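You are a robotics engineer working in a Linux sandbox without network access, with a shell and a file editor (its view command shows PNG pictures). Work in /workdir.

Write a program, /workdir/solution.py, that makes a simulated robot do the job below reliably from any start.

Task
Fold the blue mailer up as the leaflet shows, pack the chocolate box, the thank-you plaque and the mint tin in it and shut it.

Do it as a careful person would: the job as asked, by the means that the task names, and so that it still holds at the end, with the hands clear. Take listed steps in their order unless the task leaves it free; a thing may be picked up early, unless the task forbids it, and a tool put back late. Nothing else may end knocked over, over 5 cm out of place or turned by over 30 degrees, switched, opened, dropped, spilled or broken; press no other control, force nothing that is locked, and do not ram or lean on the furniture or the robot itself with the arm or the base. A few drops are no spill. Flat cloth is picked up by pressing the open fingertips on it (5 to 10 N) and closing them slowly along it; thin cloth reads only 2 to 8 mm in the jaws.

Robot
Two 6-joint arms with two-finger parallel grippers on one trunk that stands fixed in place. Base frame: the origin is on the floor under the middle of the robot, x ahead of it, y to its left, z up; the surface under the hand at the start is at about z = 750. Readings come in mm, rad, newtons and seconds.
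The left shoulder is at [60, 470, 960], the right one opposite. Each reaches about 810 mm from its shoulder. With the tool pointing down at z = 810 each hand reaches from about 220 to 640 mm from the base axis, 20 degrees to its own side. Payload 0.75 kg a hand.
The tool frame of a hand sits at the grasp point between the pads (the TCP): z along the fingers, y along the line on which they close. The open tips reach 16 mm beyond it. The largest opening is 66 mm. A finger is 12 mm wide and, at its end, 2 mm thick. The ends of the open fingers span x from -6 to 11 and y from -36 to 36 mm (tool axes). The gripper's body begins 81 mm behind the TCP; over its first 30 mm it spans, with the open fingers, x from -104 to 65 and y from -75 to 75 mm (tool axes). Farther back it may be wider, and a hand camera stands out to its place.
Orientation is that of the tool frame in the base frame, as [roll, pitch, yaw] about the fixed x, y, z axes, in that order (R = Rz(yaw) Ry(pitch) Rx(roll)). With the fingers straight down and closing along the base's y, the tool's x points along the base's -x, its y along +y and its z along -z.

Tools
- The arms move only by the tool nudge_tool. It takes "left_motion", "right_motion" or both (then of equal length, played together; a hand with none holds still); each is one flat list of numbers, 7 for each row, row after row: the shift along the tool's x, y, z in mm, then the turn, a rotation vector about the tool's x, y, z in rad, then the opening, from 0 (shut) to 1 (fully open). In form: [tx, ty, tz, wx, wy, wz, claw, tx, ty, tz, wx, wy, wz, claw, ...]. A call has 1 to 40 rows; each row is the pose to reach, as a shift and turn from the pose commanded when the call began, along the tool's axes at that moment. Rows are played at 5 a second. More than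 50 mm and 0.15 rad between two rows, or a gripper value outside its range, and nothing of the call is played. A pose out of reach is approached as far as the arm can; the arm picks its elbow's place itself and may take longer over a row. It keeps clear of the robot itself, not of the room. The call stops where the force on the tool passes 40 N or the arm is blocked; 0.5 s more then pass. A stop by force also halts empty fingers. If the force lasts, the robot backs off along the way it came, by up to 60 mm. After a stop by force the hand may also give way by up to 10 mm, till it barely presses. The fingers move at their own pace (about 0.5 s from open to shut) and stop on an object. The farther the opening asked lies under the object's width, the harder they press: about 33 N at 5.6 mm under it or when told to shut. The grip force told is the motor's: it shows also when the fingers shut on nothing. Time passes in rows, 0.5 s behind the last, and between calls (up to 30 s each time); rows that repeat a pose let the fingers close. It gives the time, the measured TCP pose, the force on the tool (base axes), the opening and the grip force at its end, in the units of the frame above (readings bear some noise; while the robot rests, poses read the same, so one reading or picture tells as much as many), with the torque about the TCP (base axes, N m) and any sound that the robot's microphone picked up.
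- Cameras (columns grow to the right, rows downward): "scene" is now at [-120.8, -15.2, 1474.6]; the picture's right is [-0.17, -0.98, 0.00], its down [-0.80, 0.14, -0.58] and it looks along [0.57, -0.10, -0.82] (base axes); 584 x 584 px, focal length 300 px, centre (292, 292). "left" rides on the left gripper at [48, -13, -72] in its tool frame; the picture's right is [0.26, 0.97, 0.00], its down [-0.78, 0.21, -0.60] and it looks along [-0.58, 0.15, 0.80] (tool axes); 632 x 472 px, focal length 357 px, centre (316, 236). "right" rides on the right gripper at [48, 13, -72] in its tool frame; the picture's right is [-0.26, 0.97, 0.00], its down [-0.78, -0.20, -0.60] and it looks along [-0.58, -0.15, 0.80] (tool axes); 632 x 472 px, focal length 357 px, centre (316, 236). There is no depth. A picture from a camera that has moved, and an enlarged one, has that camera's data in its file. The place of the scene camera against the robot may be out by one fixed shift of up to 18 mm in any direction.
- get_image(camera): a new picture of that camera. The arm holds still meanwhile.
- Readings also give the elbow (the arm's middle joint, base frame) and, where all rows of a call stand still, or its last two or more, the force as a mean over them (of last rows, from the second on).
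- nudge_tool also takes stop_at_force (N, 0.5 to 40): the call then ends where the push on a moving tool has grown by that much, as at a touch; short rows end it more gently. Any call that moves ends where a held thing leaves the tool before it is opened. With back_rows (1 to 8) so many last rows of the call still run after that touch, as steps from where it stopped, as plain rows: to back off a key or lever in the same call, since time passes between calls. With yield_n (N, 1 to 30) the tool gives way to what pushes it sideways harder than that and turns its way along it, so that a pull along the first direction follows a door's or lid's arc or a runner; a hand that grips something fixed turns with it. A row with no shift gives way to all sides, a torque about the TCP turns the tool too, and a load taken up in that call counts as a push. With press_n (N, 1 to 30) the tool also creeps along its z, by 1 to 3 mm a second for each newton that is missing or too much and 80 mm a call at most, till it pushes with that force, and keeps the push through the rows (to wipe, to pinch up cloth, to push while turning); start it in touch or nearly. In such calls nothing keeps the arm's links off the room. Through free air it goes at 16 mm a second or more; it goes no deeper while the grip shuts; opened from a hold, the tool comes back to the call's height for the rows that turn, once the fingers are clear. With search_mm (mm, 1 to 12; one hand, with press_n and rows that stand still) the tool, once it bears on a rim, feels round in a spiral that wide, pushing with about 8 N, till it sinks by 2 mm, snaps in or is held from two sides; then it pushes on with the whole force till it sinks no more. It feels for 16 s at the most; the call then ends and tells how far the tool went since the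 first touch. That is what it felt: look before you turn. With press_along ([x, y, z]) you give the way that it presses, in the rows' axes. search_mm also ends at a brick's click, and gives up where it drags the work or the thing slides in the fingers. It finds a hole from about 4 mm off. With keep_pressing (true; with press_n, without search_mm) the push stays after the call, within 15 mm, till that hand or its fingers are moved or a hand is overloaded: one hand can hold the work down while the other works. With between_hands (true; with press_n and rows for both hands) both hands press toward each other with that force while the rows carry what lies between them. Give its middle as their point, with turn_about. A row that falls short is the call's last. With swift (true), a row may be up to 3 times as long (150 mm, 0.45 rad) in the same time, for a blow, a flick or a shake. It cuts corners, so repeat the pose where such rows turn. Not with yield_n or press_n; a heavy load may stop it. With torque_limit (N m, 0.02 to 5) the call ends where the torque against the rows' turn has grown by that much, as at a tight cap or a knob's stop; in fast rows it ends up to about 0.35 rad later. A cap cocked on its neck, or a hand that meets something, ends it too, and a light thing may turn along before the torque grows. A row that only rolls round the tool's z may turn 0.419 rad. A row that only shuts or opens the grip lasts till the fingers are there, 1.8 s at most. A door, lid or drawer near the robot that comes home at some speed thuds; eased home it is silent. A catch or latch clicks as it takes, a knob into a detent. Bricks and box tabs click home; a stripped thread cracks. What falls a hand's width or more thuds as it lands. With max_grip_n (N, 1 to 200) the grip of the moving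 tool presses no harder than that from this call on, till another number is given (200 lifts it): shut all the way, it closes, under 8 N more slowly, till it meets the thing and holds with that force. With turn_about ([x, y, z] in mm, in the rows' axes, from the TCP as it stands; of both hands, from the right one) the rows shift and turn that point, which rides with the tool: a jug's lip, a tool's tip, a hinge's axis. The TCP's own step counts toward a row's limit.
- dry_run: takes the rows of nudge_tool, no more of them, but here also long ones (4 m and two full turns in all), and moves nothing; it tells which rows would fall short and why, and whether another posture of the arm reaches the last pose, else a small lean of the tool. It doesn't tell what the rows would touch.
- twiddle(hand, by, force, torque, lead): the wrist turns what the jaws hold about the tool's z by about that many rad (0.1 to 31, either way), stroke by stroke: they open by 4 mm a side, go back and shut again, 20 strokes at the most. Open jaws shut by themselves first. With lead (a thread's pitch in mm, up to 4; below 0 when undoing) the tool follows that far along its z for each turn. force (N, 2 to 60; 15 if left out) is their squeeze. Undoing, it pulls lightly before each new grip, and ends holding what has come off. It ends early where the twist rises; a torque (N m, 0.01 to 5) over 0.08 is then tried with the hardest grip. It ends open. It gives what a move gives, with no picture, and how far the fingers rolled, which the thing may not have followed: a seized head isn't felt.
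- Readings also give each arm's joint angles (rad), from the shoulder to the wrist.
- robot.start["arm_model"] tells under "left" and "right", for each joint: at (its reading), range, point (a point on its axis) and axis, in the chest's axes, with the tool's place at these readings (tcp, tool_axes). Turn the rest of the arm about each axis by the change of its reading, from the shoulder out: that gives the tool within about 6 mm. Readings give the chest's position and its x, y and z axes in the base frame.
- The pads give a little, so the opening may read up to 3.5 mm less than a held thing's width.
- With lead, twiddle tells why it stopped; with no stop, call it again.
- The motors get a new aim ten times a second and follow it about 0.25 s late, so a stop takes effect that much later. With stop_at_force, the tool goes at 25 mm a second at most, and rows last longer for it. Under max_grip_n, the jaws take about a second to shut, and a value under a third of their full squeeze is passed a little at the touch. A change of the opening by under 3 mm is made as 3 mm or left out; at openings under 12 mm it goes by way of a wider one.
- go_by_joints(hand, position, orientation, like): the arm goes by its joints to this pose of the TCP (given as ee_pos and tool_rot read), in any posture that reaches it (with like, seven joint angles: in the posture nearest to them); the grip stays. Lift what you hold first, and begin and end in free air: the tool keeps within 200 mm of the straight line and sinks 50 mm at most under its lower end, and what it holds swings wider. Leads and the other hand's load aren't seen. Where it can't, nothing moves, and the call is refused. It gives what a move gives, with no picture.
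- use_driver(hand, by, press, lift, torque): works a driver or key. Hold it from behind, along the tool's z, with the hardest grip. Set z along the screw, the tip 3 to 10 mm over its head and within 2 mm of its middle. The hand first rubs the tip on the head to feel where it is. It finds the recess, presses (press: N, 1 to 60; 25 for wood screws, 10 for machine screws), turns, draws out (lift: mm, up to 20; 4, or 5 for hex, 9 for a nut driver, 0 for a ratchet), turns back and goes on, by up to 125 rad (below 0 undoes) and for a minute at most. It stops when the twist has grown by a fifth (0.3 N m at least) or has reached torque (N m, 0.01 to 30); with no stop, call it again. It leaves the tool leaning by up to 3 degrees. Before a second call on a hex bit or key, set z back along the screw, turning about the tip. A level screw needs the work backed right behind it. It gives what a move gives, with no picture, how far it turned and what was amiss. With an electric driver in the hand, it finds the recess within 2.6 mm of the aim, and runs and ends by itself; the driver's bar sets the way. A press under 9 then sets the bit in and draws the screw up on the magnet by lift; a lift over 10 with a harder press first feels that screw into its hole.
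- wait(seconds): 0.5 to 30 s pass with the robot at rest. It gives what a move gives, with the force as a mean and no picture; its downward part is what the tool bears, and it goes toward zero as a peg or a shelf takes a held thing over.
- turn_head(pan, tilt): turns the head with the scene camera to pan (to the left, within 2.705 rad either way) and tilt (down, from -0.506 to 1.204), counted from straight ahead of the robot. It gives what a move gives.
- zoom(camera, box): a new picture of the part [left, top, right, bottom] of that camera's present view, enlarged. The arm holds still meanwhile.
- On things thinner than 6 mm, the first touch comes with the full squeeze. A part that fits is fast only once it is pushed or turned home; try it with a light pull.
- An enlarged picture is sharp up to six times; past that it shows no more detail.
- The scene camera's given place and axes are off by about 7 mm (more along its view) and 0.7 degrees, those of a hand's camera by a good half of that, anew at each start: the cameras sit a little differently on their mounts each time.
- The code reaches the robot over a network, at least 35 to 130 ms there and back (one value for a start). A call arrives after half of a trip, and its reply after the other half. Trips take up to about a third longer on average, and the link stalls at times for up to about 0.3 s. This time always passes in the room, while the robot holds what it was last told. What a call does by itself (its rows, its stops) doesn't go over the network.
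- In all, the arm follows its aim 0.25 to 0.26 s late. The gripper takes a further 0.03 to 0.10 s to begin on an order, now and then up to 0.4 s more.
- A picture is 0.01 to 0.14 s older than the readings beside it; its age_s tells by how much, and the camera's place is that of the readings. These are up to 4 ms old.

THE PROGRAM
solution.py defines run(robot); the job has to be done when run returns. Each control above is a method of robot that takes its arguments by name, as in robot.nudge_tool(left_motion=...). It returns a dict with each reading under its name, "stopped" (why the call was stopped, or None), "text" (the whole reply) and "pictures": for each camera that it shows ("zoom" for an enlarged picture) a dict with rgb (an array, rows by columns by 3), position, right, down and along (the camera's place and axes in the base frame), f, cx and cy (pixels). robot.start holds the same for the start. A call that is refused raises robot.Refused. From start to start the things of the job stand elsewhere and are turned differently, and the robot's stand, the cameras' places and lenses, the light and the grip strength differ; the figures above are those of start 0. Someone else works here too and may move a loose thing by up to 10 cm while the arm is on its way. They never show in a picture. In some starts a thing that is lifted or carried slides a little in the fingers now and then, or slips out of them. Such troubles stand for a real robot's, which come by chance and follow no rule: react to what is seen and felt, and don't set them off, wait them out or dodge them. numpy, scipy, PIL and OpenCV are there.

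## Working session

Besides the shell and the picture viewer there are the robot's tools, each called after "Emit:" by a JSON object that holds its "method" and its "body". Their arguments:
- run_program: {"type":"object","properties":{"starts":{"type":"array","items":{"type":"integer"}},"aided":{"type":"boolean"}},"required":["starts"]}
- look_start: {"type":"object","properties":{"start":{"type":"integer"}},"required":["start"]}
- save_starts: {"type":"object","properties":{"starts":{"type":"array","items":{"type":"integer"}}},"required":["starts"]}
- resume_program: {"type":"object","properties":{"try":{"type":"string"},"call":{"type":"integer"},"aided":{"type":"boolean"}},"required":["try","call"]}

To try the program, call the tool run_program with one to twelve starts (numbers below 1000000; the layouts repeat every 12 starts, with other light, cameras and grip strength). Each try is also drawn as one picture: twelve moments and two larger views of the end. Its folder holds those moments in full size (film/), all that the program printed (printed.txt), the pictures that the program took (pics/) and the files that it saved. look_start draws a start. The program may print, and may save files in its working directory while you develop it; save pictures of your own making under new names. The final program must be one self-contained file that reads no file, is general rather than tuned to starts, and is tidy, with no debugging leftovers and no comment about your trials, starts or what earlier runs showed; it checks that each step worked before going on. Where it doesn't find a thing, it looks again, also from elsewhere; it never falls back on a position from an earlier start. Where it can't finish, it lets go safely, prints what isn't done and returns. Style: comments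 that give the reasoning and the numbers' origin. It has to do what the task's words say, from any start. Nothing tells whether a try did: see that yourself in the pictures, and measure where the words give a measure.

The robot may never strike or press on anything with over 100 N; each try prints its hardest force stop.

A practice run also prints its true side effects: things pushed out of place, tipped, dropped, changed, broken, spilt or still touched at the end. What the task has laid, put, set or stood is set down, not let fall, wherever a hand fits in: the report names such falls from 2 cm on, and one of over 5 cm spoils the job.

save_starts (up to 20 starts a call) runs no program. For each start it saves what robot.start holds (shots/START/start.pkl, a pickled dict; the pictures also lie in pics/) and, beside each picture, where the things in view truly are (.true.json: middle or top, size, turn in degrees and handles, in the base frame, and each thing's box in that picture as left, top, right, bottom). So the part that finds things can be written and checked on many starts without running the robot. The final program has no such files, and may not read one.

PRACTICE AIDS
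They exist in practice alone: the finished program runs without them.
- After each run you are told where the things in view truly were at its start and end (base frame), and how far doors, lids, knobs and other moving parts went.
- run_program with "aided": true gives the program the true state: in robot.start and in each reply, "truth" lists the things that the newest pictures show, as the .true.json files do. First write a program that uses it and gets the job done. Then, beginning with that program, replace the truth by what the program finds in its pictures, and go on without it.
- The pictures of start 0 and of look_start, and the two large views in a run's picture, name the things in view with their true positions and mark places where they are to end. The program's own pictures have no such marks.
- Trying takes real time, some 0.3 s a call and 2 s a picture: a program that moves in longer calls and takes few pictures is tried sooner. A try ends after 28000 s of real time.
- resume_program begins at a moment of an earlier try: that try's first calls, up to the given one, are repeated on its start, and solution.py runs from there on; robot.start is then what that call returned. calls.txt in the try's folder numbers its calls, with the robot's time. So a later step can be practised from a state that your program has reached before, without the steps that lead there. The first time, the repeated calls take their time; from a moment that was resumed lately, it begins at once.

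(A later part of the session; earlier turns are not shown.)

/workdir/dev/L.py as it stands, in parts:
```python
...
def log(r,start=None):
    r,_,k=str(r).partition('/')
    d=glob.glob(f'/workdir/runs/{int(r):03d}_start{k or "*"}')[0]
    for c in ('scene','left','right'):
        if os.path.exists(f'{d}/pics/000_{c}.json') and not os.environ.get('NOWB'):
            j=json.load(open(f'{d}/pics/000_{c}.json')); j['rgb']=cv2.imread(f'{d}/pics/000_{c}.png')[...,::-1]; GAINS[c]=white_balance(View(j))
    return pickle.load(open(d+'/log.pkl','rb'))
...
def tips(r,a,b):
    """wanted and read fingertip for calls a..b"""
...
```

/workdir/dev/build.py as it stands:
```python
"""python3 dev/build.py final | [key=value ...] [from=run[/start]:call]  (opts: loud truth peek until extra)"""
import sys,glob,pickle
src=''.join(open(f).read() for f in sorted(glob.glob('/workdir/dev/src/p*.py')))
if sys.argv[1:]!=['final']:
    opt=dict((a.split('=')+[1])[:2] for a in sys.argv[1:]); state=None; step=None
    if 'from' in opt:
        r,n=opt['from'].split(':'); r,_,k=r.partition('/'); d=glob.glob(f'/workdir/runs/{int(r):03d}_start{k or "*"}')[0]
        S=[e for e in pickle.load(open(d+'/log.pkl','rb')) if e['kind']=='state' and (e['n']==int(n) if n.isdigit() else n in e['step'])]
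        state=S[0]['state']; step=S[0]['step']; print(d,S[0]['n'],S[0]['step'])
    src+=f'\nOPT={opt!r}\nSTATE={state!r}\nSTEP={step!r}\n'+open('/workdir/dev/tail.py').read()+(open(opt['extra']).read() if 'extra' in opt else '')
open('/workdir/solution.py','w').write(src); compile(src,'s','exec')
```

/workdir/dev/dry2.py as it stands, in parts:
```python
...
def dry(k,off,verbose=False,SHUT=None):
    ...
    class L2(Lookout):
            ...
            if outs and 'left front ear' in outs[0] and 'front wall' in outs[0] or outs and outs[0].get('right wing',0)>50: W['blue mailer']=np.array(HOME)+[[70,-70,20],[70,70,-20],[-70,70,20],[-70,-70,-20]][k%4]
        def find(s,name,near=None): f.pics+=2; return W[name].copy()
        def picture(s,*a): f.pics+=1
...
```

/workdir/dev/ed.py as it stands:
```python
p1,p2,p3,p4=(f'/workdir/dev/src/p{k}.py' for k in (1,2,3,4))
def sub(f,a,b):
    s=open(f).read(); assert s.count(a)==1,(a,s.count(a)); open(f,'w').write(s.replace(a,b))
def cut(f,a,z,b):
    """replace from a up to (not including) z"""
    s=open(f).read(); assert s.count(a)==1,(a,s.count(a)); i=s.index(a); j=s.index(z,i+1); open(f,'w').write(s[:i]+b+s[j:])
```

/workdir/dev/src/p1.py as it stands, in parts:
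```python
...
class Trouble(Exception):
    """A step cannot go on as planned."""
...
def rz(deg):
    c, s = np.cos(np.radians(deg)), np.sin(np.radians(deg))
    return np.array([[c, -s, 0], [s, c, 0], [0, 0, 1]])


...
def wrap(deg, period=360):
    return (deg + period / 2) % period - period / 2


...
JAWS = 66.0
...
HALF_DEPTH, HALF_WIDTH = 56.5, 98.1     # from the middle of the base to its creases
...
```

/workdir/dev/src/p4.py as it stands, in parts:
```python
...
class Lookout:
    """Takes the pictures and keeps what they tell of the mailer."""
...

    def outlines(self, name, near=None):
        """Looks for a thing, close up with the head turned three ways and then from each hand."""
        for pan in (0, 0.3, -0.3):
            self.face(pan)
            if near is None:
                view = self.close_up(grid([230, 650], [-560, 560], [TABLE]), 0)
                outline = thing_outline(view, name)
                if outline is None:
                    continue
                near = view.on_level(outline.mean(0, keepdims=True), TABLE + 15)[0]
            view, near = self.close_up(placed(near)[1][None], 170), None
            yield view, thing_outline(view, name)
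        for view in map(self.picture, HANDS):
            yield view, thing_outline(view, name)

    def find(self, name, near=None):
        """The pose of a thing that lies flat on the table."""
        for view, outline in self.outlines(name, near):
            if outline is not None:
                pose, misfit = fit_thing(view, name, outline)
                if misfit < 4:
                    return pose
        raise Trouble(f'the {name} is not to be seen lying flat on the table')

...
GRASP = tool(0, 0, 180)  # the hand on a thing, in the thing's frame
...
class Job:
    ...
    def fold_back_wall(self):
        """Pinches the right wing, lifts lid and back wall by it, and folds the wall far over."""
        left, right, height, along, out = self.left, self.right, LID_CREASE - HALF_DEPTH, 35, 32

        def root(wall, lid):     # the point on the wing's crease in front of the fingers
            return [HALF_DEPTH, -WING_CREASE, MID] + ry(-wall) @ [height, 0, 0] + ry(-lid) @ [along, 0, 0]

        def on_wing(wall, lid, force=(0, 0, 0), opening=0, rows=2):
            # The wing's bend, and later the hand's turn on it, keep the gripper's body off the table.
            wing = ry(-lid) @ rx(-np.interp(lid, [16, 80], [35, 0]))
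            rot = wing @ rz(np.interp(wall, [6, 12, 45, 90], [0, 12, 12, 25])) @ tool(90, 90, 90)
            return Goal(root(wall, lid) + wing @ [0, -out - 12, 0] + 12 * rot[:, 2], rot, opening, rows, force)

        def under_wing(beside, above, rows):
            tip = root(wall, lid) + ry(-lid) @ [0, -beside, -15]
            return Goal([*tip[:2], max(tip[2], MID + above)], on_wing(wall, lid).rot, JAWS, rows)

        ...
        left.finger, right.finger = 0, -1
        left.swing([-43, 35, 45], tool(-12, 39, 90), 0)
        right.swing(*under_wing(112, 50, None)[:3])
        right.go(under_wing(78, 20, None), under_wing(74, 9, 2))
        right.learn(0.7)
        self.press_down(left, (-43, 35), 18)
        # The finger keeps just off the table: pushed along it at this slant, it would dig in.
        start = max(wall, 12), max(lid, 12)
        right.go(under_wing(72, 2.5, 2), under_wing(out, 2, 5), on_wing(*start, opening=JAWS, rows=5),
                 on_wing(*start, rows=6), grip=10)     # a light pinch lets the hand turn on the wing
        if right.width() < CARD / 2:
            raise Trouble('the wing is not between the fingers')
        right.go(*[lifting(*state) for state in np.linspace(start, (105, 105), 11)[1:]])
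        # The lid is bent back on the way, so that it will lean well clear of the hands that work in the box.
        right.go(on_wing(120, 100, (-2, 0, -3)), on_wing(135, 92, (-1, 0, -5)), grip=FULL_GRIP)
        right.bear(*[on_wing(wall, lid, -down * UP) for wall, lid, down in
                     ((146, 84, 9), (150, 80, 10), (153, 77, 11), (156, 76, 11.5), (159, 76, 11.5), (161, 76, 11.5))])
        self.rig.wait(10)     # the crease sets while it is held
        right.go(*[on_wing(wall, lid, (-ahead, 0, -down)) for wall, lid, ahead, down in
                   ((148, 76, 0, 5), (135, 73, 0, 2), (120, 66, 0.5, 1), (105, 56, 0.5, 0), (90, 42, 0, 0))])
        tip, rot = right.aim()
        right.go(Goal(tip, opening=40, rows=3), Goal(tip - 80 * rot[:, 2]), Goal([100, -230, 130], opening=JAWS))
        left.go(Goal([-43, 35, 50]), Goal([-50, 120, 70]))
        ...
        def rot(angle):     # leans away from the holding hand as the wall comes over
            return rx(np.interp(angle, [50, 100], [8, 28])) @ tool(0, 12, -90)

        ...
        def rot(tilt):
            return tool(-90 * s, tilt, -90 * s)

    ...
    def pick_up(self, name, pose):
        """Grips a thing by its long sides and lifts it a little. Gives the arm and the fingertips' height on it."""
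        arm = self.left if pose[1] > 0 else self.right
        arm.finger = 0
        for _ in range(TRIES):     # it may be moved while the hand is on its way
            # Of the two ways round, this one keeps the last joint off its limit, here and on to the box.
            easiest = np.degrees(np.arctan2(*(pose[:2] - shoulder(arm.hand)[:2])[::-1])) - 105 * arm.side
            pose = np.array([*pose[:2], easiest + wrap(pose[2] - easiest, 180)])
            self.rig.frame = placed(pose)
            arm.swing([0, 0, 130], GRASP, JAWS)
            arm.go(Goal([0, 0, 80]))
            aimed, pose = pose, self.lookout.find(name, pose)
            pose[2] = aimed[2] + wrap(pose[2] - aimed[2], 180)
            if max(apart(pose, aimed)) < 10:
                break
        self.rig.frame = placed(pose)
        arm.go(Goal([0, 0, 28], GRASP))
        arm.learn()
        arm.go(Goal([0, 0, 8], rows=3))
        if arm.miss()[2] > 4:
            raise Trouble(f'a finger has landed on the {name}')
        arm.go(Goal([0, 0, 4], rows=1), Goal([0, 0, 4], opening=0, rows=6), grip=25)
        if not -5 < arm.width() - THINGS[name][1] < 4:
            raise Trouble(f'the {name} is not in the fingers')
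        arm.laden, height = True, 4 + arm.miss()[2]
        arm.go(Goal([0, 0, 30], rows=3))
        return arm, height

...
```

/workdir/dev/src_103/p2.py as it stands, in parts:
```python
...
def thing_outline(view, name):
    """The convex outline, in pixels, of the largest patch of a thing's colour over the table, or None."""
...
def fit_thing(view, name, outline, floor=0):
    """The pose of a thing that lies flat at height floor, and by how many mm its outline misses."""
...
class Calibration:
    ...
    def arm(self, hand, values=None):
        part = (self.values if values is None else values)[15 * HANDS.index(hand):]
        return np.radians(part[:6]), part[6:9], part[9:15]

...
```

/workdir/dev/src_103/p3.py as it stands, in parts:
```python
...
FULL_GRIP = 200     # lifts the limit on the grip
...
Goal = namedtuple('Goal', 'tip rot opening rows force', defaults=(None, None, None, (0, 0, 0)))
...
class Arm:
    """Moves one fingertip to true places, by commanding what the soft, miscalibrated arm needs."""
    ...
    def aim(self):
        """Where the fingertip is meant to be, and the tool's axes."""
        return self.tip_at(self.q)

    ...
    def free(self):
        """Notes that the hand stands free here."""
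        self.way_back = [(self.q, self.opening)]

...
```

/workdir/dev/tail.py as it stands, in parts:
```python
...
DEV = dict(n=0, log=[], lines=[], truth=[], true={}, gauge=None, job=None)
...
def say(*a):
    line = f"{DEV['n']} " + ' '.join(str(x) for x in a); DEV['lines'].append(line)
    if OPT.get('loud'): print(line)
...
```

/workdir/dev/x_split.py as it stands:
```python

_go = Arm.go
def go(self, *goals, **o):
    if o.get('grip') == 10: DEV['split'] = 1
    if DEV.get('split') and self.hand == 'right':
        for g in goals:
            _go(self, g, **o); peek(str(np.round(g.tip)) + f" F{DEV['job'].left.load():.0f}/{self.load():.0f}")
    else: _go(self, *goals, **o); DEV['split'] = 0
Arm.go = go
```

```bash
cd /workdir && cut -c1-200 runs/104_start44/dev.txt | sed 's/ l\[[^]]*\] miss\[[^]]*\] w0.0//' | sed -n 1,44p
```

```text
198 STAND UP THE BACK WALL t=363
201   at [398.1 -24.7   3.4] err [-0.4 -0.2  0.1] 3 looks
209   at [397.4 -21.9   1.1] err [-0.4 -0.5 -0.1] 
217     [ 166. -159.    4.] F27/3 [398.8 -23.4   1.2] r[ 170.9 -159.4    7.6] miss[ 4.5 -0.2  3.7] w65.5
219     [ 166. -119.    3.] F26/11 [399.4 -23.5   1.4] rw=18 r[ 167.9 -121.1    2.2] miss[ 1.5 -1.9 -1.2] w65.5
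221     [ 158. -114.   42.] F28/8 [399.4 -23.5   1.4] bw=8 rw=33 r[ 157.7 -117.7   34.4] miss[-0.1 -4.  -7.4] w65.8
223     [ 158. -114.   42.] F26/12 [399.8 -23.4   1.2] bw=4 rw=29 r[ 158.2 -114.3   39.8] miss[ 0.5 -0.6 -2. ] w36.1
225     [ 150. -115.   56.] F28/15 [400.  -23.6   1.3] bw=10 rw=39 r[ 149.3 -118.1   49.5] miss[-1.  -3.6 -6.9] w10.6
227     [ 141. -116.   69.] F26/14 [400.4 -23.6   1.5] fw=3 lid=6 bw=17 rw=33 r[ 142.7 -122.4   62.7] miss[ 1.2 -6.5 -5.9] w2.5
229     [ 131. -117.   80.] F27/15 [400.2 -23.8   1.4] bw=27 rw=29 r[ 132.5 -124.1   75.3] miss[ 1.3 -6.9 -4.3] w2.8
231     [ 119. -118.   89.] F25/15 [400.2 -24.    1.4] bw=36 rw=27 r[ 121.7 -125.1   84.8] miss[ 2.3 -7.  -3.8] w3.1
233     [ 107. -119.   96.] F24/13 [400.2 -24.    1.4] bw=47 r[ 108.1 -126.3   91.5] miss[ 1.6 -7.3 -4.2] w3.9
235     [  93. -120.  101.] F24/13 [400.2 -24.    1.4] bw=57 rw=24 r[  94.5 -127.3   96.6] miss[ 1.5 -7.7 -4.5] w4.5
237     [  79. -120.  104.] F24/13 [400.  -24.4   1.3] lid=1 bw=68 rw=22 r[  80.3 -128.8  100. ] miss[ 1.1 -8.8 -4.5] w5.0
239     [  63. -120.  106.] F23/12 [400.  -24.4   1.3] bw=76 r[  66.  -129.3  101.2] miss[ 2.9 -9.  -5. ] w5.0
241     [  46. -120.  106.] F23/12 [400.  -24.4   1.3] bw=87 r[  47.9 -129.4  100.4] miss[ 1.8 -9.  -5.4] w5.3
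243     [  29. -120.  103.] F24/13 [400.  -24.4   1.3] bw=97 r[  30.6 -130.1   97.6] miss[ 1.2 -9.8 -5.1] w5.3
245     [  14. -120.   96.] F25/9 [399. -25.   1.] lid=-9 bw=111 rw=10 r[  18.3 -133.6   92.3] miss[  4.5 -13.3  -3.5] w3.4
247     [   2. -120.   84.] F23/15 [399.  -25.2   0.5] lid=-17 bw=134 rw=-16 r[   5.5 -132.4   80. ] miss[  3.  -12.1  -4.3] w3.6
248     stopped in row 2 (right hand): the held thing left the tool; the comma
250     [  -2. -120.   73.] F21/3 [399.  -25.4   0.5] bw=57 rw=-1 r[ -11.8 -128.4   55.5] miss[ -9.4  -8.1 -17.5] w0.0
252     [  -3. -120.   68.] F22/7 [399.  -25.6   0.5] r[ -14.  -128.8   49.6] miss[-10.8  -8.5 -18.7] w0.0
254     [  -4. -120.   65.] F21/3 [399.  -25.6   0.5] r[ -16.2 -130.8   44.2] miss[-11.8 -10.5 -20.6] w0.0
256     [  -6. -120.   61.] F21/3 [399.4 -25.6   0.5] r[ -17.5 -131.2   40.1] miss[-11.6 -10.9 -21.1] w0.0
258     [  -7. -120.   58.] F20/2 [399.4 -25.8   0.5] r[ -19.2 -130.6   36.5] miss[-11.8 -10.3 -21.1] w0.0
260     [  -8. -120.   55.] F20/3 [399.4 -25.8   0.5] r[ -19.8 -130.9   34.1] miss[-11.5 -10.6 -21. ] w0.0
263     [  -1. -120.   70.] F19/5 [399.4 -26.2   1. ] r[  -5.9 -124.5   62.8] miss[-4.9 -4.2 -7.6] w0.0
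265     [  10. -120.   84.] F19/6 [399.4 -26.2   1. ] r[   8.6 -121.7   83.2] miss[-1.6 -1.5 -0.4] w0.0
267     [  27. -120.   95.] F19/6 [399.4 -26.6   1. ] r[  24.3 -119.6   97. ] miss[-2.9  0.5  1.6] w0.0
269     [  48. -119.  103.] F19/8 [399.4 -26.6   1. ] lid=-2 r[  44.5 -118.6  104.1] miss[-3.1  0.8  1.4] w0.0
271     [  71. -118.  105.] F18/8 [399.6 -26.6   0.9] r[  69.8 -118.2  107.7] miss[-1.  -0.   2.6] w0.0
273     [  71. -118.  105.] F19/10 [399.6 -26.6   0.9] r[  71.  -118.5  107.9] miss[ 0.1 -0.3  2.8] w40.3
275     [  79. -186.  147.] F19/9 [399.6 -26.8   0.9] r[  77.9 -186.1  149.8] miss[-0.9 -0.2  3. ] w40.3
277     [ 100 -230  130] F19/9 [399.6 -26.8   0.9] r[  99.2 -230.8  132.6] miss[-0.8 -0.8  2.6] w65.8
279   at [398.7 -25.7   0.8] err [0.3 0.  0.3] b=0 bw=54 lid=2 lbe=18/-1 rbe=17/-1 rw=-3/-1 
279 STAND UP THE BACK WALL t=452
280   at [398.8 -25.6   0.8] err [0.3 0.1 0.3] 
289     [ 133. -159.   82.] F26/4 [398.8 -26.    0.4] r[ 136.1 -159.    84.8] miss[3.1 0.2 2.7] w65.8
291     [ 133. -119.   82.] F25/8 [398.8 -26.    0.4] r[ 132.4 -119.2   82.8] miss[-0.6 -0.   0.7] w65.8
293     [ 113. -119.   92.] F26/11 [398.8 -26.    0.4] bw=60 rw=3 r[ 113.5 -119.8   93.2] miss[ 0.8 -1.1  0.7] w65.8
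295     [ 113. -119.   92.] F25/9 [398.8 -26.2   0.4] r[ 111.9 -118.6   92.3] miss[-0.8  0.1 -0.1] w34.2
297     [ 106. -119.   96.] F26/9 [398.8 -26.2   0.4] bw=64 rw=6 r[  99.1 -118.5   92.7] miss[-6.5  0.6 -3.4] w10.4
299     [  98. -119.   99.] F25/10 [398.8 -26.4   0.4] bw=69 rw=7 r[  90.9 -118.3   96.1] miss[-7.4  1.1 -3.1] w2.2
301     [  91. -120.  102.] F25/12 [398.8 -26.6   0.4] bw=74 rw=5 r[  84.3 -118.7   98.1] miss[-6.5  1.  -3.6] w2.2
```

```bash
cd /workdir && cat > /tmp/e.py <<'EOF'
exec(open('/workdir/dev/ed.py').read())
sub(p4,"LID_CREASE - HALF_DEPTH, 35, 32","LID_CREASE - HALF_DEPTH, 35, 20")
sub(p4,"""under_wing(out, 2, 5), on_wing(*start, opening=JAWS, rows=5),
                 on_wing(*start, rows=6), grip=10)     # a light pinch lets the hand turn on the wing""","""under_wing(28, 2, 5), on_wing(*start, opening=JAWS, rows=5),
                 on_wing(*start, rows=5))""")
sub(p4,"on_wing(135, 92, (-1, 0, -5)), grip=FULL_GRIP)","on_wing(135, 92, (-1, 0, -5)))")
sub('/workdir/dev/x_split.py',"o.get('grip') == 10","len(goals) == 4 and goals[0].tip[0] > 100 and goals[0].tip[1] < -150")
EOF
python3 /tmp/e.py; python3 dev/dry2.py | cut -c1-100 | grep -v "undone \[\] 3..\|^[0-9]"; python3 dev/build.py extra=dev/x_split.py until=front "from=98/44:198"
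```

```text
/workdir/runs/098_start44 198 stand up the back wall
```

Emit:
{"method": "resume_program", "body": {"try": "098_start44", "call": 198, "aided": true}}

```text
start 44: the program ran to its end; ended at 451 s after 81 calls; force stops 0; side effects: none; picture: runs/105_start44/film.png
truly, at the start (base frame, mm): blue mailer middle [343.0, -31.0, 751.0], turned -57.0 degrees; chocolate box middle [323.0, 376.0, 758.0], turned -72.0 degrees; blue mailer inside top [346.0, -29.0, 753.0], turned -57.0 degrees; thank-you plaque middle [319.0, -282.0, 758.0], turned -71.0 degrees; mint tin middle [459.0, -374.0, 758.0], turned -100.0 degrees; blue mailer left back ear middle [356.0, 120.0, 751.0], turned to 0.0 degrees (shut 90.0, open 0.0); blue mailer left outer wall middle [269.0, 83.0, 751.0], turned to -0.0 degrees (shut 90.0, open 0.0); blue mailer back wall middle [422.0, 20.0, 751.0], turned to -0.0 degrees (shut 90.0, open 0.0); blue mailer left wall top middle [247.0, 118.0, 751.0], turned to 0.0 degrees (shut 90.0, open 0.0); blue mailer left lid wing middle [437.0, 166.0, 751.0], turned to 0.0 degrees (shut 90.0, open 0.0); blue mailer left inner wall middle [225.0, 151.0, 751.0], turned to 0.0 degrees (shut 90.0, open 0.0); blue mailer lid middle [500.0, 70.0, 751.0], turned to -0.0 degrees (shut 90.0, open 0.0); blue mailer left front ear middle [200.0, 20.0, 751.0], turned to -0.0 degrees (shut 90.0, open 0.0); blue mailer front wall middle [264.0, -82.0, 751.0], turned to -0.0 degrees (shut 90.0, open 0.0); blue mailer right back ear middle [486.0, -82.0, 751.0], turned to 0.0 degrees (shut 90.0, open 0.0); blue mailer right front ear middle [330.0, -182.0, 751.0], turned to -0.0 degrees (shut 90.0, open 0.0)
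truly, at the end (base frame, mm): blue mailer middle [398.0, -24.0, 751.0], turned -89.0 degrees; chocolate box middle [302.0, 477.0, 758.0], turned -90.0 degrees; blue mailer inside top [402.0, -24.0, 753.0], turned -89.0 degrees; thank-you plaque middle [315.0, -475.0, 758.0], turned -89.0 degrees; mint tin middle [455.0, -477.0, 758.0], turned -90.0 degrees; blue mailer left front ear middle [303.0, 94.0, 752.0], turned to 0.1 degrees (shut 90.0, open 0.0); blue mailer left outer wall middle [395.0, 112.0, 751.0], turned to -0.0 degrees (shut 90.0, open 0.0); blue mailer left wall top middle [394.0, 153.0, 752.0], turned to 0.4 degrees (shut 90.0, open 0.0); blue mailer right lid wing middle [490.0, -137.0, 870.0], turned to 11.4 degrees (shut 90.0, open 0.0); blue mailer left inner wall middle [394.0, 193.0, 752.0], turned to -0.0 degrees (shut 90.0, open 0.0); blue mailer left back ear middle [470.0, 90.0, 788.0], turned to -45.2 degrees (shut 90.0, open 0.0); blue mailer front wall middle [304.0, -26.0, 752.0], turned to 1.2 degrees (shut 90.0, open 0.0); blue mailer left lid wing middle [490.0, 93.0, 866.0], turned to 0.3 degrees (shut 90.0, open 0.0); blue mailer back wall middle [454.0, -23.0, 789.0], turned to 90.0 degrees (shut 90.0, open 0.0); blue mailer right back ear middle [474.0, -135.0, 788.0], turned to -45.2 degrees (shut 90.0, open 0.0); blue mailer right inner wall middle [402.0, -241.0, 752.0], turned to -0.0 degrees (shut 90.0, open 0.0)
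truly, parts that move: blue mailer left back ear turns from 90 (shut) to 0 (open) degrees: 0 at the start, -78.8 to 0.1 on the way, -45.2 at the end; blue mailer left outer wall turns from 90 (shut) to 0 (open) degrees: -0 at the start, -0 to 0.4 on the way, -0 at the end; blue mailer back wall turns from 90 (shut) to 0 (open) degrees: -0 at the start, -0 to 161.9 on the way, 90 at the end; blue mailer left wall top turns from 90 (shut) to 0 (open) degrees: 0 at the start, 0 to 0.5 on the way, 0.4 at the end; blue mailer left lid wing turns from 90 (shut) to 0 (open) degrees: 0 at the start, 0 to 0.3 on the way, 0.3 at the end; blue mailer left inner wall turns from 90 (shut) to 0 (open) degrees: 0 at the start, 0 to 0 on the way, -0 at the end; blue mailer lid turns from 90 (shut) to 0 (open) degrees: -0 at the start, -84.4 to 6.5 on the way, -43.7 at the end; blue mailer left front ear turns from 90 (shut) to 0 (open) degrees: -0 at the start, -0 to 0.1 on the way, 0.1 at the end
```

```bash
cd /workdir && cut -c1-200 runs/105_start44/dev.txt | sed 's/ l\[[^]]*\] miss\[[^]]*\] w0.0//' | sed -n 1,44p
```

```text
198 STAND UP THE BACK WALL t=363
201   at [398.1 -24.7   3.4] err [-0.4 -0.2  0.1] 3 looks
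209   at [397.6 -22.9   1. ] err [-0.4 -0.4 -0.1] 
217     [ 166. -159.    4.] F26/10 [398.4 -22.8   1. ] r[ 168.8 -160.     4.5] miss[ 2.4 -0.8  0.6] w65.5
219     [ 166. -115.    3.] F25/13 [398.5 -22.7   1.1] rw=18 r[ 167.7 -117.6    2. ] miss[ 1.3 -2.4 -1.4] w65.5
221     [ 159. -104.   35.] F26/7 [398.9 -22.5   1.3] bw=6 rw=33 r[ 162.  -112.5   27.9] miss[ 2.8 -8.7 -7.2] w66.1
223     [ 159. -104.   35.] F24/12 [400.6 -22.    2.2] lid=4 rw=35 r[ 162.7 -106.8   34.1] miss[ 3.5 -3.  -1. ] w2.0
225     [ 153. -104.   50.] F26/18 [399.6 -23.    1.5] lid=6 bw=13 rw=33 r[ 155.9 -110.1   46.3] miss[ 3.2 -5.8 -4.1] w2.0
227     [ 144. -105.   64.] F25/16 [399.4 -23.4   1.3] bw=21 rw=29 r[ 148.1 -112.3   60.4] miss[ 3.8 -7.  -3.6] w2.2
229     [ 134. -106.   76.] F23/16 [399.4 -23.4   1.3] bw=31 rw=24 r[ 137.7 -113.7   73.2] miss[ 3.7 -7.7 -2.9] w2.2
231     [ 122. -107.   86.] F24/14 [399.4 -23.4   1.3] bw=42 rw=20 r[ 126.4 -114.9   83.6] miss[ 4.3 -8.3 -2.8] w2.2
233     [ 109. -107.   94.] F23/13 [399.4 -23.4   1.3] bw=54 rw=15 r[ 112.4 -115.7   91.2] miss[ 3.8 -8.5 -3.3] w2.2
235     [  94. -108.  101.] F23/13 [399.4 -23.4   1.3] bw=64 rw=10 r[  98.1 -116.5   97.9] miss[ 3.8 -8.8 -2.6] w2.2
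237     [  80. -108.  104.] F24/12 [399.4 -23.4   1.3] bw=74 rw=4 r[  83.3 -117.   102.5] miss[ 3.8 -9.  -1.9] w2.2
239     [  63. -108.  106.] F24/10 [399.4 -23.6   1.3] bw=84 rw=3 r[  66.5 -117.3  105. ] miss[ 3.4 -9.  -1.3] w2.2
241     [  46. -108.  106.] F23/9 [399.4 -23.6   1.3] bw=93 r[  50.5 -117.2  104.7] miss[ 4.4 -8.9 -1. ] w2.2
243     [  29. -108.  103.] F24/9 [399.4 -23.6   1.3] bw=103 r[  33.3 -117.4  101.9] miss[ 3.9 -9.  -0.8] w2.2
245     [  14. -108.   96.] F25/6 [399.4 -23.6   1.3] lid=-9 bw=115 rw=4 r[  17.  -117.4   96.5] miss[ 3.1 -9.1  0.7] w2.8
247     [   2. -108.   84.] F22/21 [399.4 -23.6   1.3] lbe=-2 lid=-41 bw=136 rw=-2 rbe=-2 r[   3.5 -117.3   82.4] miss[ 1.  -9.  -1.9] w2.2
249     [  -2. -108.   73.] F22/25 [399.4 -23.6   1.3] lbe=-19 lid=-58 bw=145 rbe=-19 r[   0.8 -117.5   74.1] miss[ 3.3 -9.1  1.1] w2.2
252     [  -3. -108.   68.] F23/15 [399.5 -23.7   1.3] lbe=-65 lid=-75 bw=158 rbe=-65 r[  -5.1 -117.4   58.7] miss[-1.9 -9.1 -9.7] w2.2
254     [  -4. -108.   65.] F23/14 [399.5 -23.7   1.3] lbe=-74 lid=-81 bw=160 rw=0 rbe=-74 r[  -6.1 -117.6   54.5] miss[ -2.1  -9.3 -10.2] w2.2
256     [  -5. -108.   61.] F23/18 [399.5 -23.7   1.3] lbe=-77 lid=-82 rbe=-77 r[  -6.4 -117.6   53.1] miss[-1.  -9.2 -8. ] w2.2
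258     [  -7. -108.   57.] F22/21 [399.5 -23.7   1.3] r[  -6.1 -117.5   52.7] miss[ 0.9 -9.2 -4.8] w2.2
260     [  -8. -108.   55.] F23/24 [399.5 -23.7   1.3] r[  -5.9 -117.5   52.4] miss[ 2.  -9.2 -2.6] w2.2
263     [  -1. -108.   70.] F24/5 [399.8 -23.6   1.2] lid=-75 bw=152 rbe=-56 r[  -1.4 -117.3   63.3] miss[-0.9 -9.  -7. ] w2.0
265     [  11. -108.   83.] F24/6 [399.8 -23.8   1.3] lbe=-45 lid=-60 bw=134 rw=4 rbe=-45 r[  13.4 -117.1   82.2] miss[ 2.5 -8.9 -1.2] w2.2
267     [  29. -108.   95.] F23/6 [400.  -23.8   1.4] lid=-50 bw=116 rw=9 r[  32.8 -116.5   95. ] miss[ 4.2 -8.4  0.3] w2.0
269     [  50. -108.  101.] F23/11 [400.  -23.8   1.4] lid=-46 bw=101 rw=14 r[  54.9 -115.7  101.6] miss[ 5.1 -7.9  0.4] w2.2
271     [  74. -107.  102.] F23/10 [400.  -23.8   1.4] bw=86 rw=21 r[  79.3 -114.3  102.2] miss[ 5.6 -7.4  0.4] w2.0
273     [  74. -107.  102.] F23/11 [400.  -23.8   1.4] bw=91 rw=17 r[  75.8 -109.9  100.6] miss[ 2.  -2.9 -1.3] w40.3
275     [  82. -175.  144.] F22/10 [400.  -23.8   1.4] rw=12 r[  81.4 -175.6  144.1] miss[-0.3 -0.9  0.5] w40.0
277     [ 100 -230  130] F22/9 [400.  -24.    1.4] r[ 100.3 -231.1  130.2] miss[ 0.3 -1.1  0.2] w65.8
279   at [398.8 -22.5   1.5] err [-0.  -0.1  0.2] b=0 bw=89/90 lid=-42 lbe=-41/-45 rbe=-46/-45 rw=2/11 
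```

```bash
cd /workdir && cat > dev/x_tip.py <<'EOF'

_go = Arm.go
def go(self, *goals, **o):
    if len(goals) == 10 and self.hand == 'right' and not DEV.get('once'):
        DEV['once'] = 1
        _go(self, *goals[:3]); tip, rot = self.aim(); _go(self, Goal(tip - 80 * rot[:, 2], opening=30)); self.free(); raise Trouble('test')
    _go(self, *goals, **o)
Arm.go = go
EOF
python3 dev/build.py extra=dev/x_tip.py until=front "from=98/44:198"
```

```text
/workdir/runs/098_start44 198 stand up the back wall
```

Emit:
{"method": "resume_program", "body": {"try": "098_start44", "call": 198, "aided": true}}

```text
start 44: the program ran to its end; ended at 482 s after 51 calls; force stops 0; side effects: none; picture: runs/106_start44/film.png
truly, at the start (base frame, mm): blue mailer middle [343.0, -31.0, 751.0], turned -57.0 degrees; chocolate box middle [323.0, 376.0, 758.0], turned -72.0 degrees; blue mailer inside top [346.0, -29.0, 753.0], turned -57.0 degrees; thank-you plaque middle [319.0, -282.0, 758.0], turned -71.0 degrees; mint tin middle [459.0, -374.0, 758.0], turned -100.0 degrees; blue mailer left back ear middle [356.0, 120.0, 751.0], turned to 0.0 degrees (shut 90.0, open 0.0); blue mailer left outer wall middle [269.0, 83.0, 751.0], turned to -0.0 degrees (shut 90.0, open 0.0); blue mailer back wall middle [422.0, 20.0, 751.0], turned to -0.0 degrees (shut 90.0, open 0.0); blue mailer left wall top middle [247.0, 118.0, 751.0], turned to 0.0 degrees (shut 90.0, open 0.0); blue mailer left lid wing middle [437.0, 166.0, 751.0], turned to 0.0 degrees (shut 90.0, open 0.0); blue mailer left inner wall middle [225.0, 151.0, 751.0], turned to 0.0 degrees (shut 90.0, open 0.0); blue mailer lid middle [500.0, 70.0, 751.0], turned to -0.0 degrees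 (shut 90.0, open 0.0); blue mailer left front ear middle [200.0, 20.0, 751.0], turned to -0.0 degrees (shut 90.0, open 0.0); blue mailer front wall middle [264.0, -82.0, 751.0], turned to -0.0 degrees (shut 90.0, open 0.0); blue mailer right back ear middle [486.0, -82.0, 751.0], turned to 0.0 degrees (shut 90.0, open 0.0); blue mailer right front ear middle [330.0, -182.0, 751.0], turned to -0.0 degrees (shut 90.0, open 0.0)
truly, at the end (base frame, mm): blue mailer middle [393.0, -25.0, 752.0], turned -91.0 degrees; chocolate box middle [302.0, 477.0, 758.0], turned -90.0 degrees; blue mailer inside top [397.0, -25.0, 753.0], turned -91.0 degrees; thank-you plaque middle [315.0, -475.0, 758.0], turned -89.0 degrees; mint tin middle [455.0, -477.0, 758.0], turned -90.0 degrees; blue mailer left front ear middle [302.0, 97.0, 752.0], turned to 0.1 degrees (shut 90.0, open 0.0); blue mailer left outer wall middle [395.0, 111.0, 751.0], turned to -0.0 degrees (shut 90.0, open 0.0); blue mailer left wall top middle [396.0, 152.0, 752.0], turned to 0.4 degrees (shut 90.0, open 0.0); blue mailer right lid wing middle [480.0, -141.0, 870.0], turned to 10.7 degrees (shut 90.0, open 0.0); blue mailer left inner wall middle [397.0, 192.0, 752.0], turned to -0.0 degrees (shut 90.0, open 0.0); blue mailer left back ear middle [469.0, 86.0, 788.0], turned to -45.1 degrees (shut 90.0, open 0.0); blue mailer front wall middle [299.0, -23.0, 752.0], turned to 0.9 degrees (shut 90.0, open 0.0); blue mailer left lid wing middle [488.0, 88.0, 867.0], turned to 0.3 degrees (shut 90.0, open 0.0); blue mailer right back ear middle [465.0, -139.0, 788.0], turned to -45.1 degrees (shut 90.0, open 0.0); blue mailer back wall middle [449.0, -26.0, 789.0], turned to 89.9 degrees (shut 90.0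, open 0.0); blue mailer right inner wall middle [389.0, -242.0, 752.0], turned to -0.0 degrees (shut 90.0, open 0.0)
truly, parts that move: blue mailer left back ear turns from 90 (shut) to 0 (open) degrees: 0 at the start, -78.8 to 0.1 on the way, -45.1 at the end; blue mailer left outer wall turns from 90 (shut) to 0 (open) degrees: -0 at the start, -0 to 0.4 on the way, -0 at the end; blue mailer back wall turns from 90 (shut) to 0 (open) degrees: -0 at the start, -0 to 161.8 on the way, 89.9 at the end; blue mailer left wall top turns from 90 (shut) to 0 (open) degrees: 0 at the start, 0 to 0.5 on the way, 0.4 at the end; blue mailer left lid wing turns from 90 (shut) to 0 (open) degrees: 0 at the start, 0 to 0.3 on the way, 0.3 at the end; blue mailer left inner wall turns from 90 (shut) to 0 (open) degrees: 0 at the start, 0 to 0 on the way, -0 at the end; blue mailer lid turns from 90 (shut) to 0 (open) degrees: -0 at the start, -83.6 to 6 on the way, -42.5 at the end; blue mailer left front ear turns from 90 (shut) to 0 (open) degrees: -0 at the start, -0 to 0.1 on the way, 0.1 at the end
stand up the back wall: test
```

```bash
cd /workdir && cut -c1-200 runs/106_start44/dev.txt | sed -n 1,44p
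```

```text
198 STAND UP THE BACK WALL t=363
201   at [398.1 -24.7   3.4] err [-0.4 -0.2  0.1] 3 looks
209   at [397.6 -22.6   1. ] err [-0.4 -0.6 -0. ] 
218   TROUBLE test [('fold_back_wall', 1416), ('go', 1955)]
220   at [401.  -25.    1.6] err [-0.2 -0.6  0.2] b=5 bw=1/6 lid=-2 lbe=-2 rbe=-1/0 rw=17/16 
220 STAND UP THE BACK WALL t=406
221   at [401.  -25.1   1.6] err [-0.2 -0.6  0.2] 
229   at [394.6 -20.9   0.6] err [-0.4 -0.4  0.2] 
249   at [393.5 -23.6  -0.6] err [-0.2 -0.1  0. ] b=0 bw=88/90 lid=-41 lbe=-48/-45 rbe=-46/-45 rw=2/11 
```

```bash
cd /workdir && cat dev/resurvey2.py | head -40
```

```text
"""replays every logged survey of runs from its logged prior; prints outliers: python3 dev/resurvey2.py RUN/START ..."""
exec(open('/workdir/dev/resurvey.py').read().split("if __name__")[0])
def rep(r,a=0,b=9999):
    L=log(r); errs=[]; old=[]; t0=time.time()
    for s in L:
        if s['kind']!='survey' or not a<=s['n']<=b or s['tp'] is None or not s['values'][:6].any(): continue
        zs=[e['n'] for e in L if e['kind']=='zoom' and s['n0']<e['n']<=s['n']]
        class R: calibration=Calibration(); frame=None; reply={'pictures':{}}
        R.calibration.values=s['values']; used=[]
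        class L2(Lookout):
            def face(self,pan): pass
            def close_up(self,*k):
                used.append(1)
                if len(used)>len(zs): raise Trouble
                return sview(L,s,zs[len(used)-1])
        lo=L2(R); lo.pose,lo.angles=s['before']
        try: lo.survey(*s['outs'])
        except Trouble: print('  ',s['n'],'FAILED',len(zs)); continue
        e=lo.pose-s['tp']; errs.append(e); old.append(s['pose']-s['tp'])
        d=[f"{SH(n)}={lo.angles[n]:.0f}(was {s['angles'][n]:.0f})/{s['ta'].get(n,0):.0f}" for n in PANELS if abs(lo.angles[n]-s['angles'][n])>7]
        if np.abs(e).max()>3 or d or len(used)<len(zs)-1: print('  ',s['n'],e.round(1),len(used),len(zs),*d)
    print(r,len(errs),'rms',np.sqrt(np.mean(np.square(errs),0)).round(2),'old',np.sqrt(np.mean(np.square(old),0)).round(2),round(time.time()-t0),'s',flush=True)
for x in sys.argv[1:]:
    r,*ab=x.split(':'); rep(r,*map(int,ab))
```

```bash
cd /workdir && cut -c1-170 runs/098_start43/dev.txt | grep -A22 -m1 "PACK THE THANK"; python3 - <<'EOF'
exec(open('/workdir/dev/L.py').read())
L=log('98/43'); S=[e['n'] for e in L if e['kind']=='state' and 'plaque' in e['step'] and 'pack' in e['step']]; print(S)
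tips('98/43',S[0],S[-1]+1)
EOF
```

```text
481 PACK THE THANK-YOU PLAQUE t=996
482   at [378.6  -1.7  -0. ] err [ 0.3 -0.1 -0.1] 
489     stopped in row 3 (right hand): the force on the tool passed its limit 
489   TROUBLE stopped in row 3 (right hand): the force on the tool passed its limit at 43 N (the reading [('pack', 1686), ('pick_up', 1642)]
492   at [378.6  -1.7  -0. ] err [ 0.3 -0.1 -0.1] 
497 PACK THE THANK-YOU PLAQUE t=1011
500   at [378.6  -1.7  -0. ] err [ 0.3 -0.1 -0.1] 3 looks
509     stopped in row 3 (right hand): the held thing left the tool; the comma
509   TROUBLE stopped in row 3 (right hand): the held thing left the tool; the commanded pose is now the [('pack', 1686), ('pick_up', 1649)]
512   at [378.6  -1.7  -0. ] err [ 0.3 -0.2 -0.1] 
517 PACK THE THANK-YOU PLAQUE t=1031
520   at [378.6  -1.7  -0. ] err [ 0.3 -0.2 -0.1] 3 looks
531   at [378.5  -1.7  -0. ] err [-0.   0.1 -0. ] 
539   at [379.1  -1.5  -0.2] err [-0.2 -0.3 -0.3] 
540 PACK THE MINT TIN t=1062
541   at [379.1  -1.5  -0.3] err [-0.1 -0.3 -0.3] 
552   at [379.1  -1.5  -0.3] err [ 0.1 -0.1 -0.2] 
560   at [379.1  -1.5  -0.2] err [-0.2 -0.3 -0.3] 
561 LOWER THE LID t=1092
562   at [379.2  -1.5  -0.2] err [-0.1 -0.3 -0.3] 
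567   side view lid=-44/-43 tf=63/61 lw=99 rw=99
575   at [387.9   0.8  -0.4] err [-0.1 -0.2 -0.4] lid=14/12 
579   side view lid=14/12 tf=59/58 lw=99 rw=99
[481, 497, 517]
485 r [ -0.   0. 130.] miss [ 1.1  0.9 -1.8] [ 0.2 -0.3 -0.2] F [0. 0. 0.] w 66 66.0
486 r [ 0. -0. 80.] miss [ 0.5  1.6 -0.8] [ 0.1 -0.2 -0.3] F [0. 0. 0.] w 66 66.0
488 r [-0. -0. 28.] miss [0.2 1.  0.5] [ 0.3 -0.2  0.1] F [0. 0. 0.] w 66 66.0
489 r [0. 0. 8.] miss [-0.1 -0.5  7.4] [-0.3 -0.2 -0.2] F [0. 0. 0.] w 66 66.0
490 r [ -0.  -0. 130.] miss [-0.6 -1.4  3.1] [-1.3  0.2  0.2] F [0. 0. 0.] w 66 66.0
503 r [ -0.  -0. 130.] miss [-0.6 -2.   5.3] [-1.5  0.4  0.4] F [0. 0. 0.] w 66 66.0
504 r [ 0.  0. 80.] miss [-0.5 -0.6  2.9] [-0.5  0.4  0.1] F [0. 0. 0.] w 66 66.0
506 r [ 0. -0. 28.] miss [-0.3 -1.8  1.4] [-0.6  0.2  0.2] F [0. 0. 0.] w 66 66.0
507 r [ 0. -0.  8.] miss [0.3 0.  0.3] [ 0.   0.1 -0.3] F [0. 0. 0.] w 66 66.0
508 r [ 0. -0.  4.] miss [ 0.2 -0.2  0.9] [ 0.   0.1 -0.3] F [0. 0. 0.] w 0 51.2
509 r [ 0.  0. 30.] miss [-0.3 -4.4  5.6] [-0.9  0.2 -0.4] F [0. 0. 0.] w 0 0.0
510 r [ 266. -473.  130.] miss [1.1 0.1 3.5] [-0.1 -1.5 -0.1] F [0. 0. 0.] w 0 0.0
```

```bash
cd /workdir && sed -n 258,412p dev/src/p2.py
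```

```text
def thing_outline(view, name):
    """The convex outline, in pixels, of the largest patch of a thing's colour over the table, or None."""
    logs = np.log(view.rgb + 1.3)
    tint = np.stack([logs[..., 0] - logs[..., 1], logs[..., 1] - logs[..., 2]], -1)
    mask = np.linalg.norm(tint - TINTS[name], axis=-1) < 0.45 * np.linalg.norm(TINTS[name])
    # Thin fringes and the flutes' brown go; the gaps that the lettering leaves are closed.
    size = int(5 * view.pixels_per_mm(np.array([400, 0, TABLE]))) | 1
    mask = cv2.morphologyEx((mask & (view.rgb.max(2) > 15)).astype(np.uint8), cv2.MORPH_CLOSE, np.ones((3, 3)))
    mask = cv2.morphologyEx(mask, cv2.MORPH_OPEN, cv2.getStructuringElement(cv2.MORPH_ELLIPSE, (size, size)))
    best = None
    for contour in cv2.findContours(mask, cv2.RETR_EXTERNAL, cv2.CHAIN_APPROX_NONE)[0]:
        spot = view.on_level(contour[:, 0].mean(0, keepdims=True), TABLE + 15)[0]
        area = cv2.contourArea(contour) / view.pixels_per_mm(spot)**2
        if 150 < spot[0] < 750 and abs(spot[1]) < 620 and 400 < area < 12000 and (best is None or area > best[0]):
            best = area, cv2.convexHull(contour)[:, 0] + 0.5


def fit_thing(view, name, outline, floor=0):
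    """The pose of a thing that lies flat at height floor, and by how many mm its outline misses."""
    size = np.array(THINGS[name], float)
    corners = grid([-0.5, 0.5], [-0.5, 0.5], [0, 1]) * size + [0, 0, floor]
    ways = np.array([rz(a)[:2, 0] for a in range(0, 360, 5)])
    extent = (outline @ ways.T).max(0)
    middle = view.on_level(outline.mean(0, keepdims=True), TABLE + floor + size[2] / 2)[0]
    scale = view.pixels_per_mm(middle)

    def misfit(pose):
        rot, origin = placed(pose)
        errors = ((view.project(corners @ rot.T + origin) @ ways.T).max(0) - extent) / scale
        return errors - np.clip(errors.mean(), 0, 1 + 1.5 / scale)     # blur takes a little off all round

    guesses = [np.r_[middle[:2], yaw] for yaw in range(0, 180, 30)]
    pose = min((guess + robust_fit(lambda x: misfit(guess + x), [50, 50, 50], 6) for guess in guesses),
               key=lambda pose: misfit(pose).std())
    return pose, np.sqrt(np.mean(misfit(pose)**2))


# ---------------------------------------------------------------------------------- calibration

class Calibration:
    """What is wrong in the readings: for each arm an offset of each joint, a shift of its foot and
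    a shift and turn of its camera; for the scene camera a shift and turn."""

    # Expected sizes, from the task's figures: degrees for joints and turns, mm for shifts.
    ARM_SPREAD = [2, 1.5, 1.5, 5, 2, 3] + [6] * 3 + [4] * 3 + [0.5] * 3
    SPREAD = np.array(ARM_SPREAD * 2 + [12] * 3 + [1] * 3, float)

    def __init__(self):
        self.values = np.zeros(len(self.SPREAD))
        self.shots = []     # (camera, view, read joint angles, number of the blank's pose)
        self.poses = []     # where the blank lay
        self.mounts = {}    # each hand camera's given place and axes in its tool frame

    def arm(self, hand, values=None):
        part = (self.values if values is None else values)[15 * HANDS.index(hand):]
        return np.radians(part[:6]), part[6:9], part[9:15]

    def camera(self, name, view, q=None, values=None):
        values = self.values if values is None else values
        if name == 'scene':
            return shifted(view.given, values[30:36])
        offsets, shift, mount = self.arm(name, values)
        (tcp, rot), (eye, axes) = forward(name, q + offsets), self.mounts[name]
        return shifted((tcp + shift + rot @ eye, rot @ axes), mount)

    def blank_at(self, pose):
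        """The pictures that follow show the flat blank near this pose."""
        self.poses.append(np.array(pose, float))

    def add(self, name, view, q=None):
        """Takes in a picture of the flat blank, with its camera set roughly right."""
        if name != 'scene':
            tcp, rot = forward(name, q)
            self.mounts.setdefault(name, ((view.given[0] - tcp) @ rot, rot.T @ view.given[1]))
        view.eye, view.axes = self.camera(name, view, q)
        frames = panel_frames(self.poses[-1], {})
        if name != 'scene':
            self._aim(view, frames)
        for reach in (24, 12, 6, 3) if name != 'scene' else (8, 4):
            edges = Edges(view, frames, reach, against_table=True)
            camera = view.eye, view.axes
            change = robust_fit(lambda x: edges.misfit(camera=shifted(camera, x)), [10] * 3 + [3] * 3, reach / 4)
            view.eye, view.axes = shifted(camera, change)
        self.shots.append((name, view, q, len(self.poses) - 1))

    @staticmethod
    def _aim(view, frames):
        """Turns a hand camera till blue lies inside the blank's outline and table outside it."""
        inside = np.concatenate([(PANELS[n].rim - 10 * PANELS[n].outward) @ r.T + o for n, (r, o) in frames.items()])
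        outside = np.concatenate([(PANELS[n].rim + 14 * PANELS[n].outward) @ r.T + o for n, (r, o) in frames.items()])
        clear = np.min([PANELS[n].outside((outside - o) @ r) for n, (r, o) in frames.items()], axis=0) > 8
        vote = cv2.GaussianBlur(view.vote, (0, 0), 5)

        def score(turn):
            camera = shifted((view.eye, view.axes), np.r_[0, 0, 0, turn])
            return (view.sample(vote, view.project(inside[clear], camera)).sum()
                    - view.sample(vote, view.project(outside[clear], camera)).sum())

        turns = grid(np.arange(-12, 12.1, 2), np.arange(-12, 12.1, 2), np.arange(-10, 10.1, 2.5))
        view.eye, view.axes = shifted((view.eye, view.axes), np.r_[0, 0, 0, max(turns, key=score)])

    def _fingertips(self, hand, reach):
        """Ties a hand camera to its open fingertips: gives their misfit as a function of the unknowns."""
        views = [view for name, view, _, _ in self.shots if name == hand]
        # The fingers stand still in all of a hand's pictures, dark against whatever passes behind them.
        image, view = np.percentile([view.rgb[..., 2] for view in views], 70, axis=0), views[0]
        camera = shifted(self.mounts[hand], self.arm(hand)[2])
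        points, across = [], []
        for side in (1, -1):
            lines = [np.linspace(a, b, 14) * [1, side, 1] for a, b in FINGER_EDGES]
            middle = view.project(np.concatenate(lines), camera).mean(0)
            for line in lines:
                first, last = view.project(line[[0, -1]], camera)
                normal = unit(last - first)[::-1] * [1, -1]
                points.extend(line)
                across.extend([normal * np.sign(normal @ (first - middle))] * len(line))
        points, across = np.array(points), np.array(across)
        steps, pixels = np.arange(-reach, reach + 0.1, 0.2), view.project(points, camera)
        lines = pixels[:, None] + across[:, None] * steps[None, :, None]
        rise = view.sample(image, lines + across[:, None]) - view.sample(image, lines - across[:, None])
        seen = pixels + across * steps[rise.argmax(1), None]
        return lambda x: ((view.project(points, shifted(self.mounts[hand], self.arm(hand, x)[2])) - seen)
                          * across).sum(1)

    def solve(self):
        """Fits all unknowns to all pictures; gives each camera's share of rim found within 2 pixels."""
        size = len(self.SPREAD)
        for reach, scale in ((3, 20), (12, 4), (5, 1.2), (3, 0.8)):
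            found = [Edges(view, panel_frames(self.poses[k], {}), reach, against_table=True)
                     for _, view, _, k in self.shots]
            tips = [self._fingertips(hand, reach + 2) for hand in self.mounts if scale < 10]

            def misfit(x):
                errors = [tip(x) for tip in tips]
                for (name, view, q, k), edges in zip(self.shots, found):
                    # Moving the blank looks the same as moving the camera the other way.
                    eye, axes = self.camera(name, view, q, x[:size])
                    (rot, origin), (new_rot, new_origin) = placed(self.poses[k]), placed(
                        self.poses[k] + x[size + 3 * k:size + 3 * k + 3])
                    back = rot @ new_rot.T
                    errors.append(edges.misfit(camera=(origin + back @ (eye - new_origin), back @ axes)))
                return np.concatenate(errors)

            spread = np.r_[self.SPREAD, [30, 30, 10] * len(self.poses)]
            x = robust_fit(misfit, spread, scale, np.r_[self.values, np.zeros(len(spread) - size)])
            self.values = x[:size]
            self.poses = list(self.poses + x[size:].reshape(-1, 3))
            for name, view, q, _ in self.shots:
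                view.eye, view.axes = self.camera(name, view, q)
        counts = defaultdict(int)
        for name, view, _, k in self.shots:
            counts[name] += np.array(Edges(view, panel_frames(self.poses[k], {}), 2, against_table=True).support())
        return {name: found / max(expected, 1) for name, (found, expected) in counts.items()}
```

```bash
cd /workdir && cat > /tmp/e.py <<'EOF'
exec(open('/workdir/dev/ed.py').read())
sub(p4,'''    def outlines(self, name, near=None):
        """Looks for a thing, close up with the head turned three ways and then from each hand."""
        for pan in (0, 0.3, -0.3):
''','''    def outlines(self, name, near=None, arm=None):
        """Looks for a thing: from the arm that is over it, close up with the head turned three ways, and from each hand."""
        if arm:
            view = self.picture(arm.hand)
            yield view, thing_outline(view, name)
        for pan in (0, 0.3, -0.3):
''')
sub(p4,'''    def find(self, name, near=None):
        """The pose of a thing that lies flat on the table."""
        for view, outline in self.outlines(name, near):''','''    def find(self, name, near=None, arm=None):
        """The pose of a thing that lies flat on the table."""
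        for view, outline in self.outlines(name, near, arm):''')
sub(p4,'''            arm.go(Goal([0, 0, 80]))
            aimed, pose = pose, self.lookout.find(name, pose)
''','''            arm.go(Goal([40, 0, 80]))     # here the hand's camera sees all of it, between the fingers
            aimed, pose = pose, self.lookout.find(name, pose, arm)
''')
sub(p4,"        arm.go(Goal([0, 0, 28], GRASP))\n","        arm.go(Goal([0, 0, 50], GRASP), Goal([0, 0, 28]))\n")
sub('/workdir/dev/dry2.py',"def find(s,name,near=None)","def find(s,name,near=None,arm=None)")
EOF
python3 /tmp/e.py; python3 dev/dry2.py | cut -c1-140
cat > dev/x_find.py <<'EOF'

_find2 = Lookout.find
def find(self, name, near=None, arm=None):
    if arm:
        view = self.picture(arm.hand); o = thing_outline(view, name); p, m = fit_thing(view, name, o) if o is not None else (np.zeros(3), 99)
        s = _find2(self, name, near); d = (np.r_[p[:2] - s[:2], 0]) @ rz(s[2])
        say('  hand', arm.hand, name, s.round(), 'misfit', round(m, 1), 'hand-scene along/across', d[:2].round(1), round(wrap(p[2] - s[2], 180), 1))
    return _find2(self, name, near, arm)
Lookout.find = find
EOF
python3 dev/build.py extra=dev/x_find.py until=lower "from=98/43:481"
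```

```text
0 [13.8  0.   8.9] undone [] 381 calls 3716.0 rows 127 pics
1 [ 6.9 12.   8.9] undone [] 382 calls 3702.0 rows 127 pics
2 [-6.9 12.   8.9] undone [] 382 calls 3668.0 rows 127 pics
3 [-7.8  0.   8.9] undone [] 381 calls 3716.0 rows 127 pics
4 [ -6.9 -12.    8.9] undone [] 380 calls 3695.0 rows 127 pics
5 [  6.9 -12.    8.9] undone [] 382 calls 3674.0 rows 127 pics
6 [12.   6.9 -3.9] undone [] 382 calls 3689.0 rows 127 pics
7 [ 0.  13.8 -3.9] undone [] 381 calls 3693.0 rows 127 pics
8 [-7.8  6.9 -3.9] undone [] 381 calls 3692.0 rows 127 pics
9 [-7.8 -6.9 -3.9] undone [] 382 calls 3669.0 rows 127 pics
10 [ -0.  -13.8  -3.9] undone [] 382 calls 3690.0 rows 127 pics
11 [12.  -6.9 -3.9] undone [] 381 calls 3674.0 rows 127 pics
/workdir/runs/098_start43 481 pack the thank-you plaque
```

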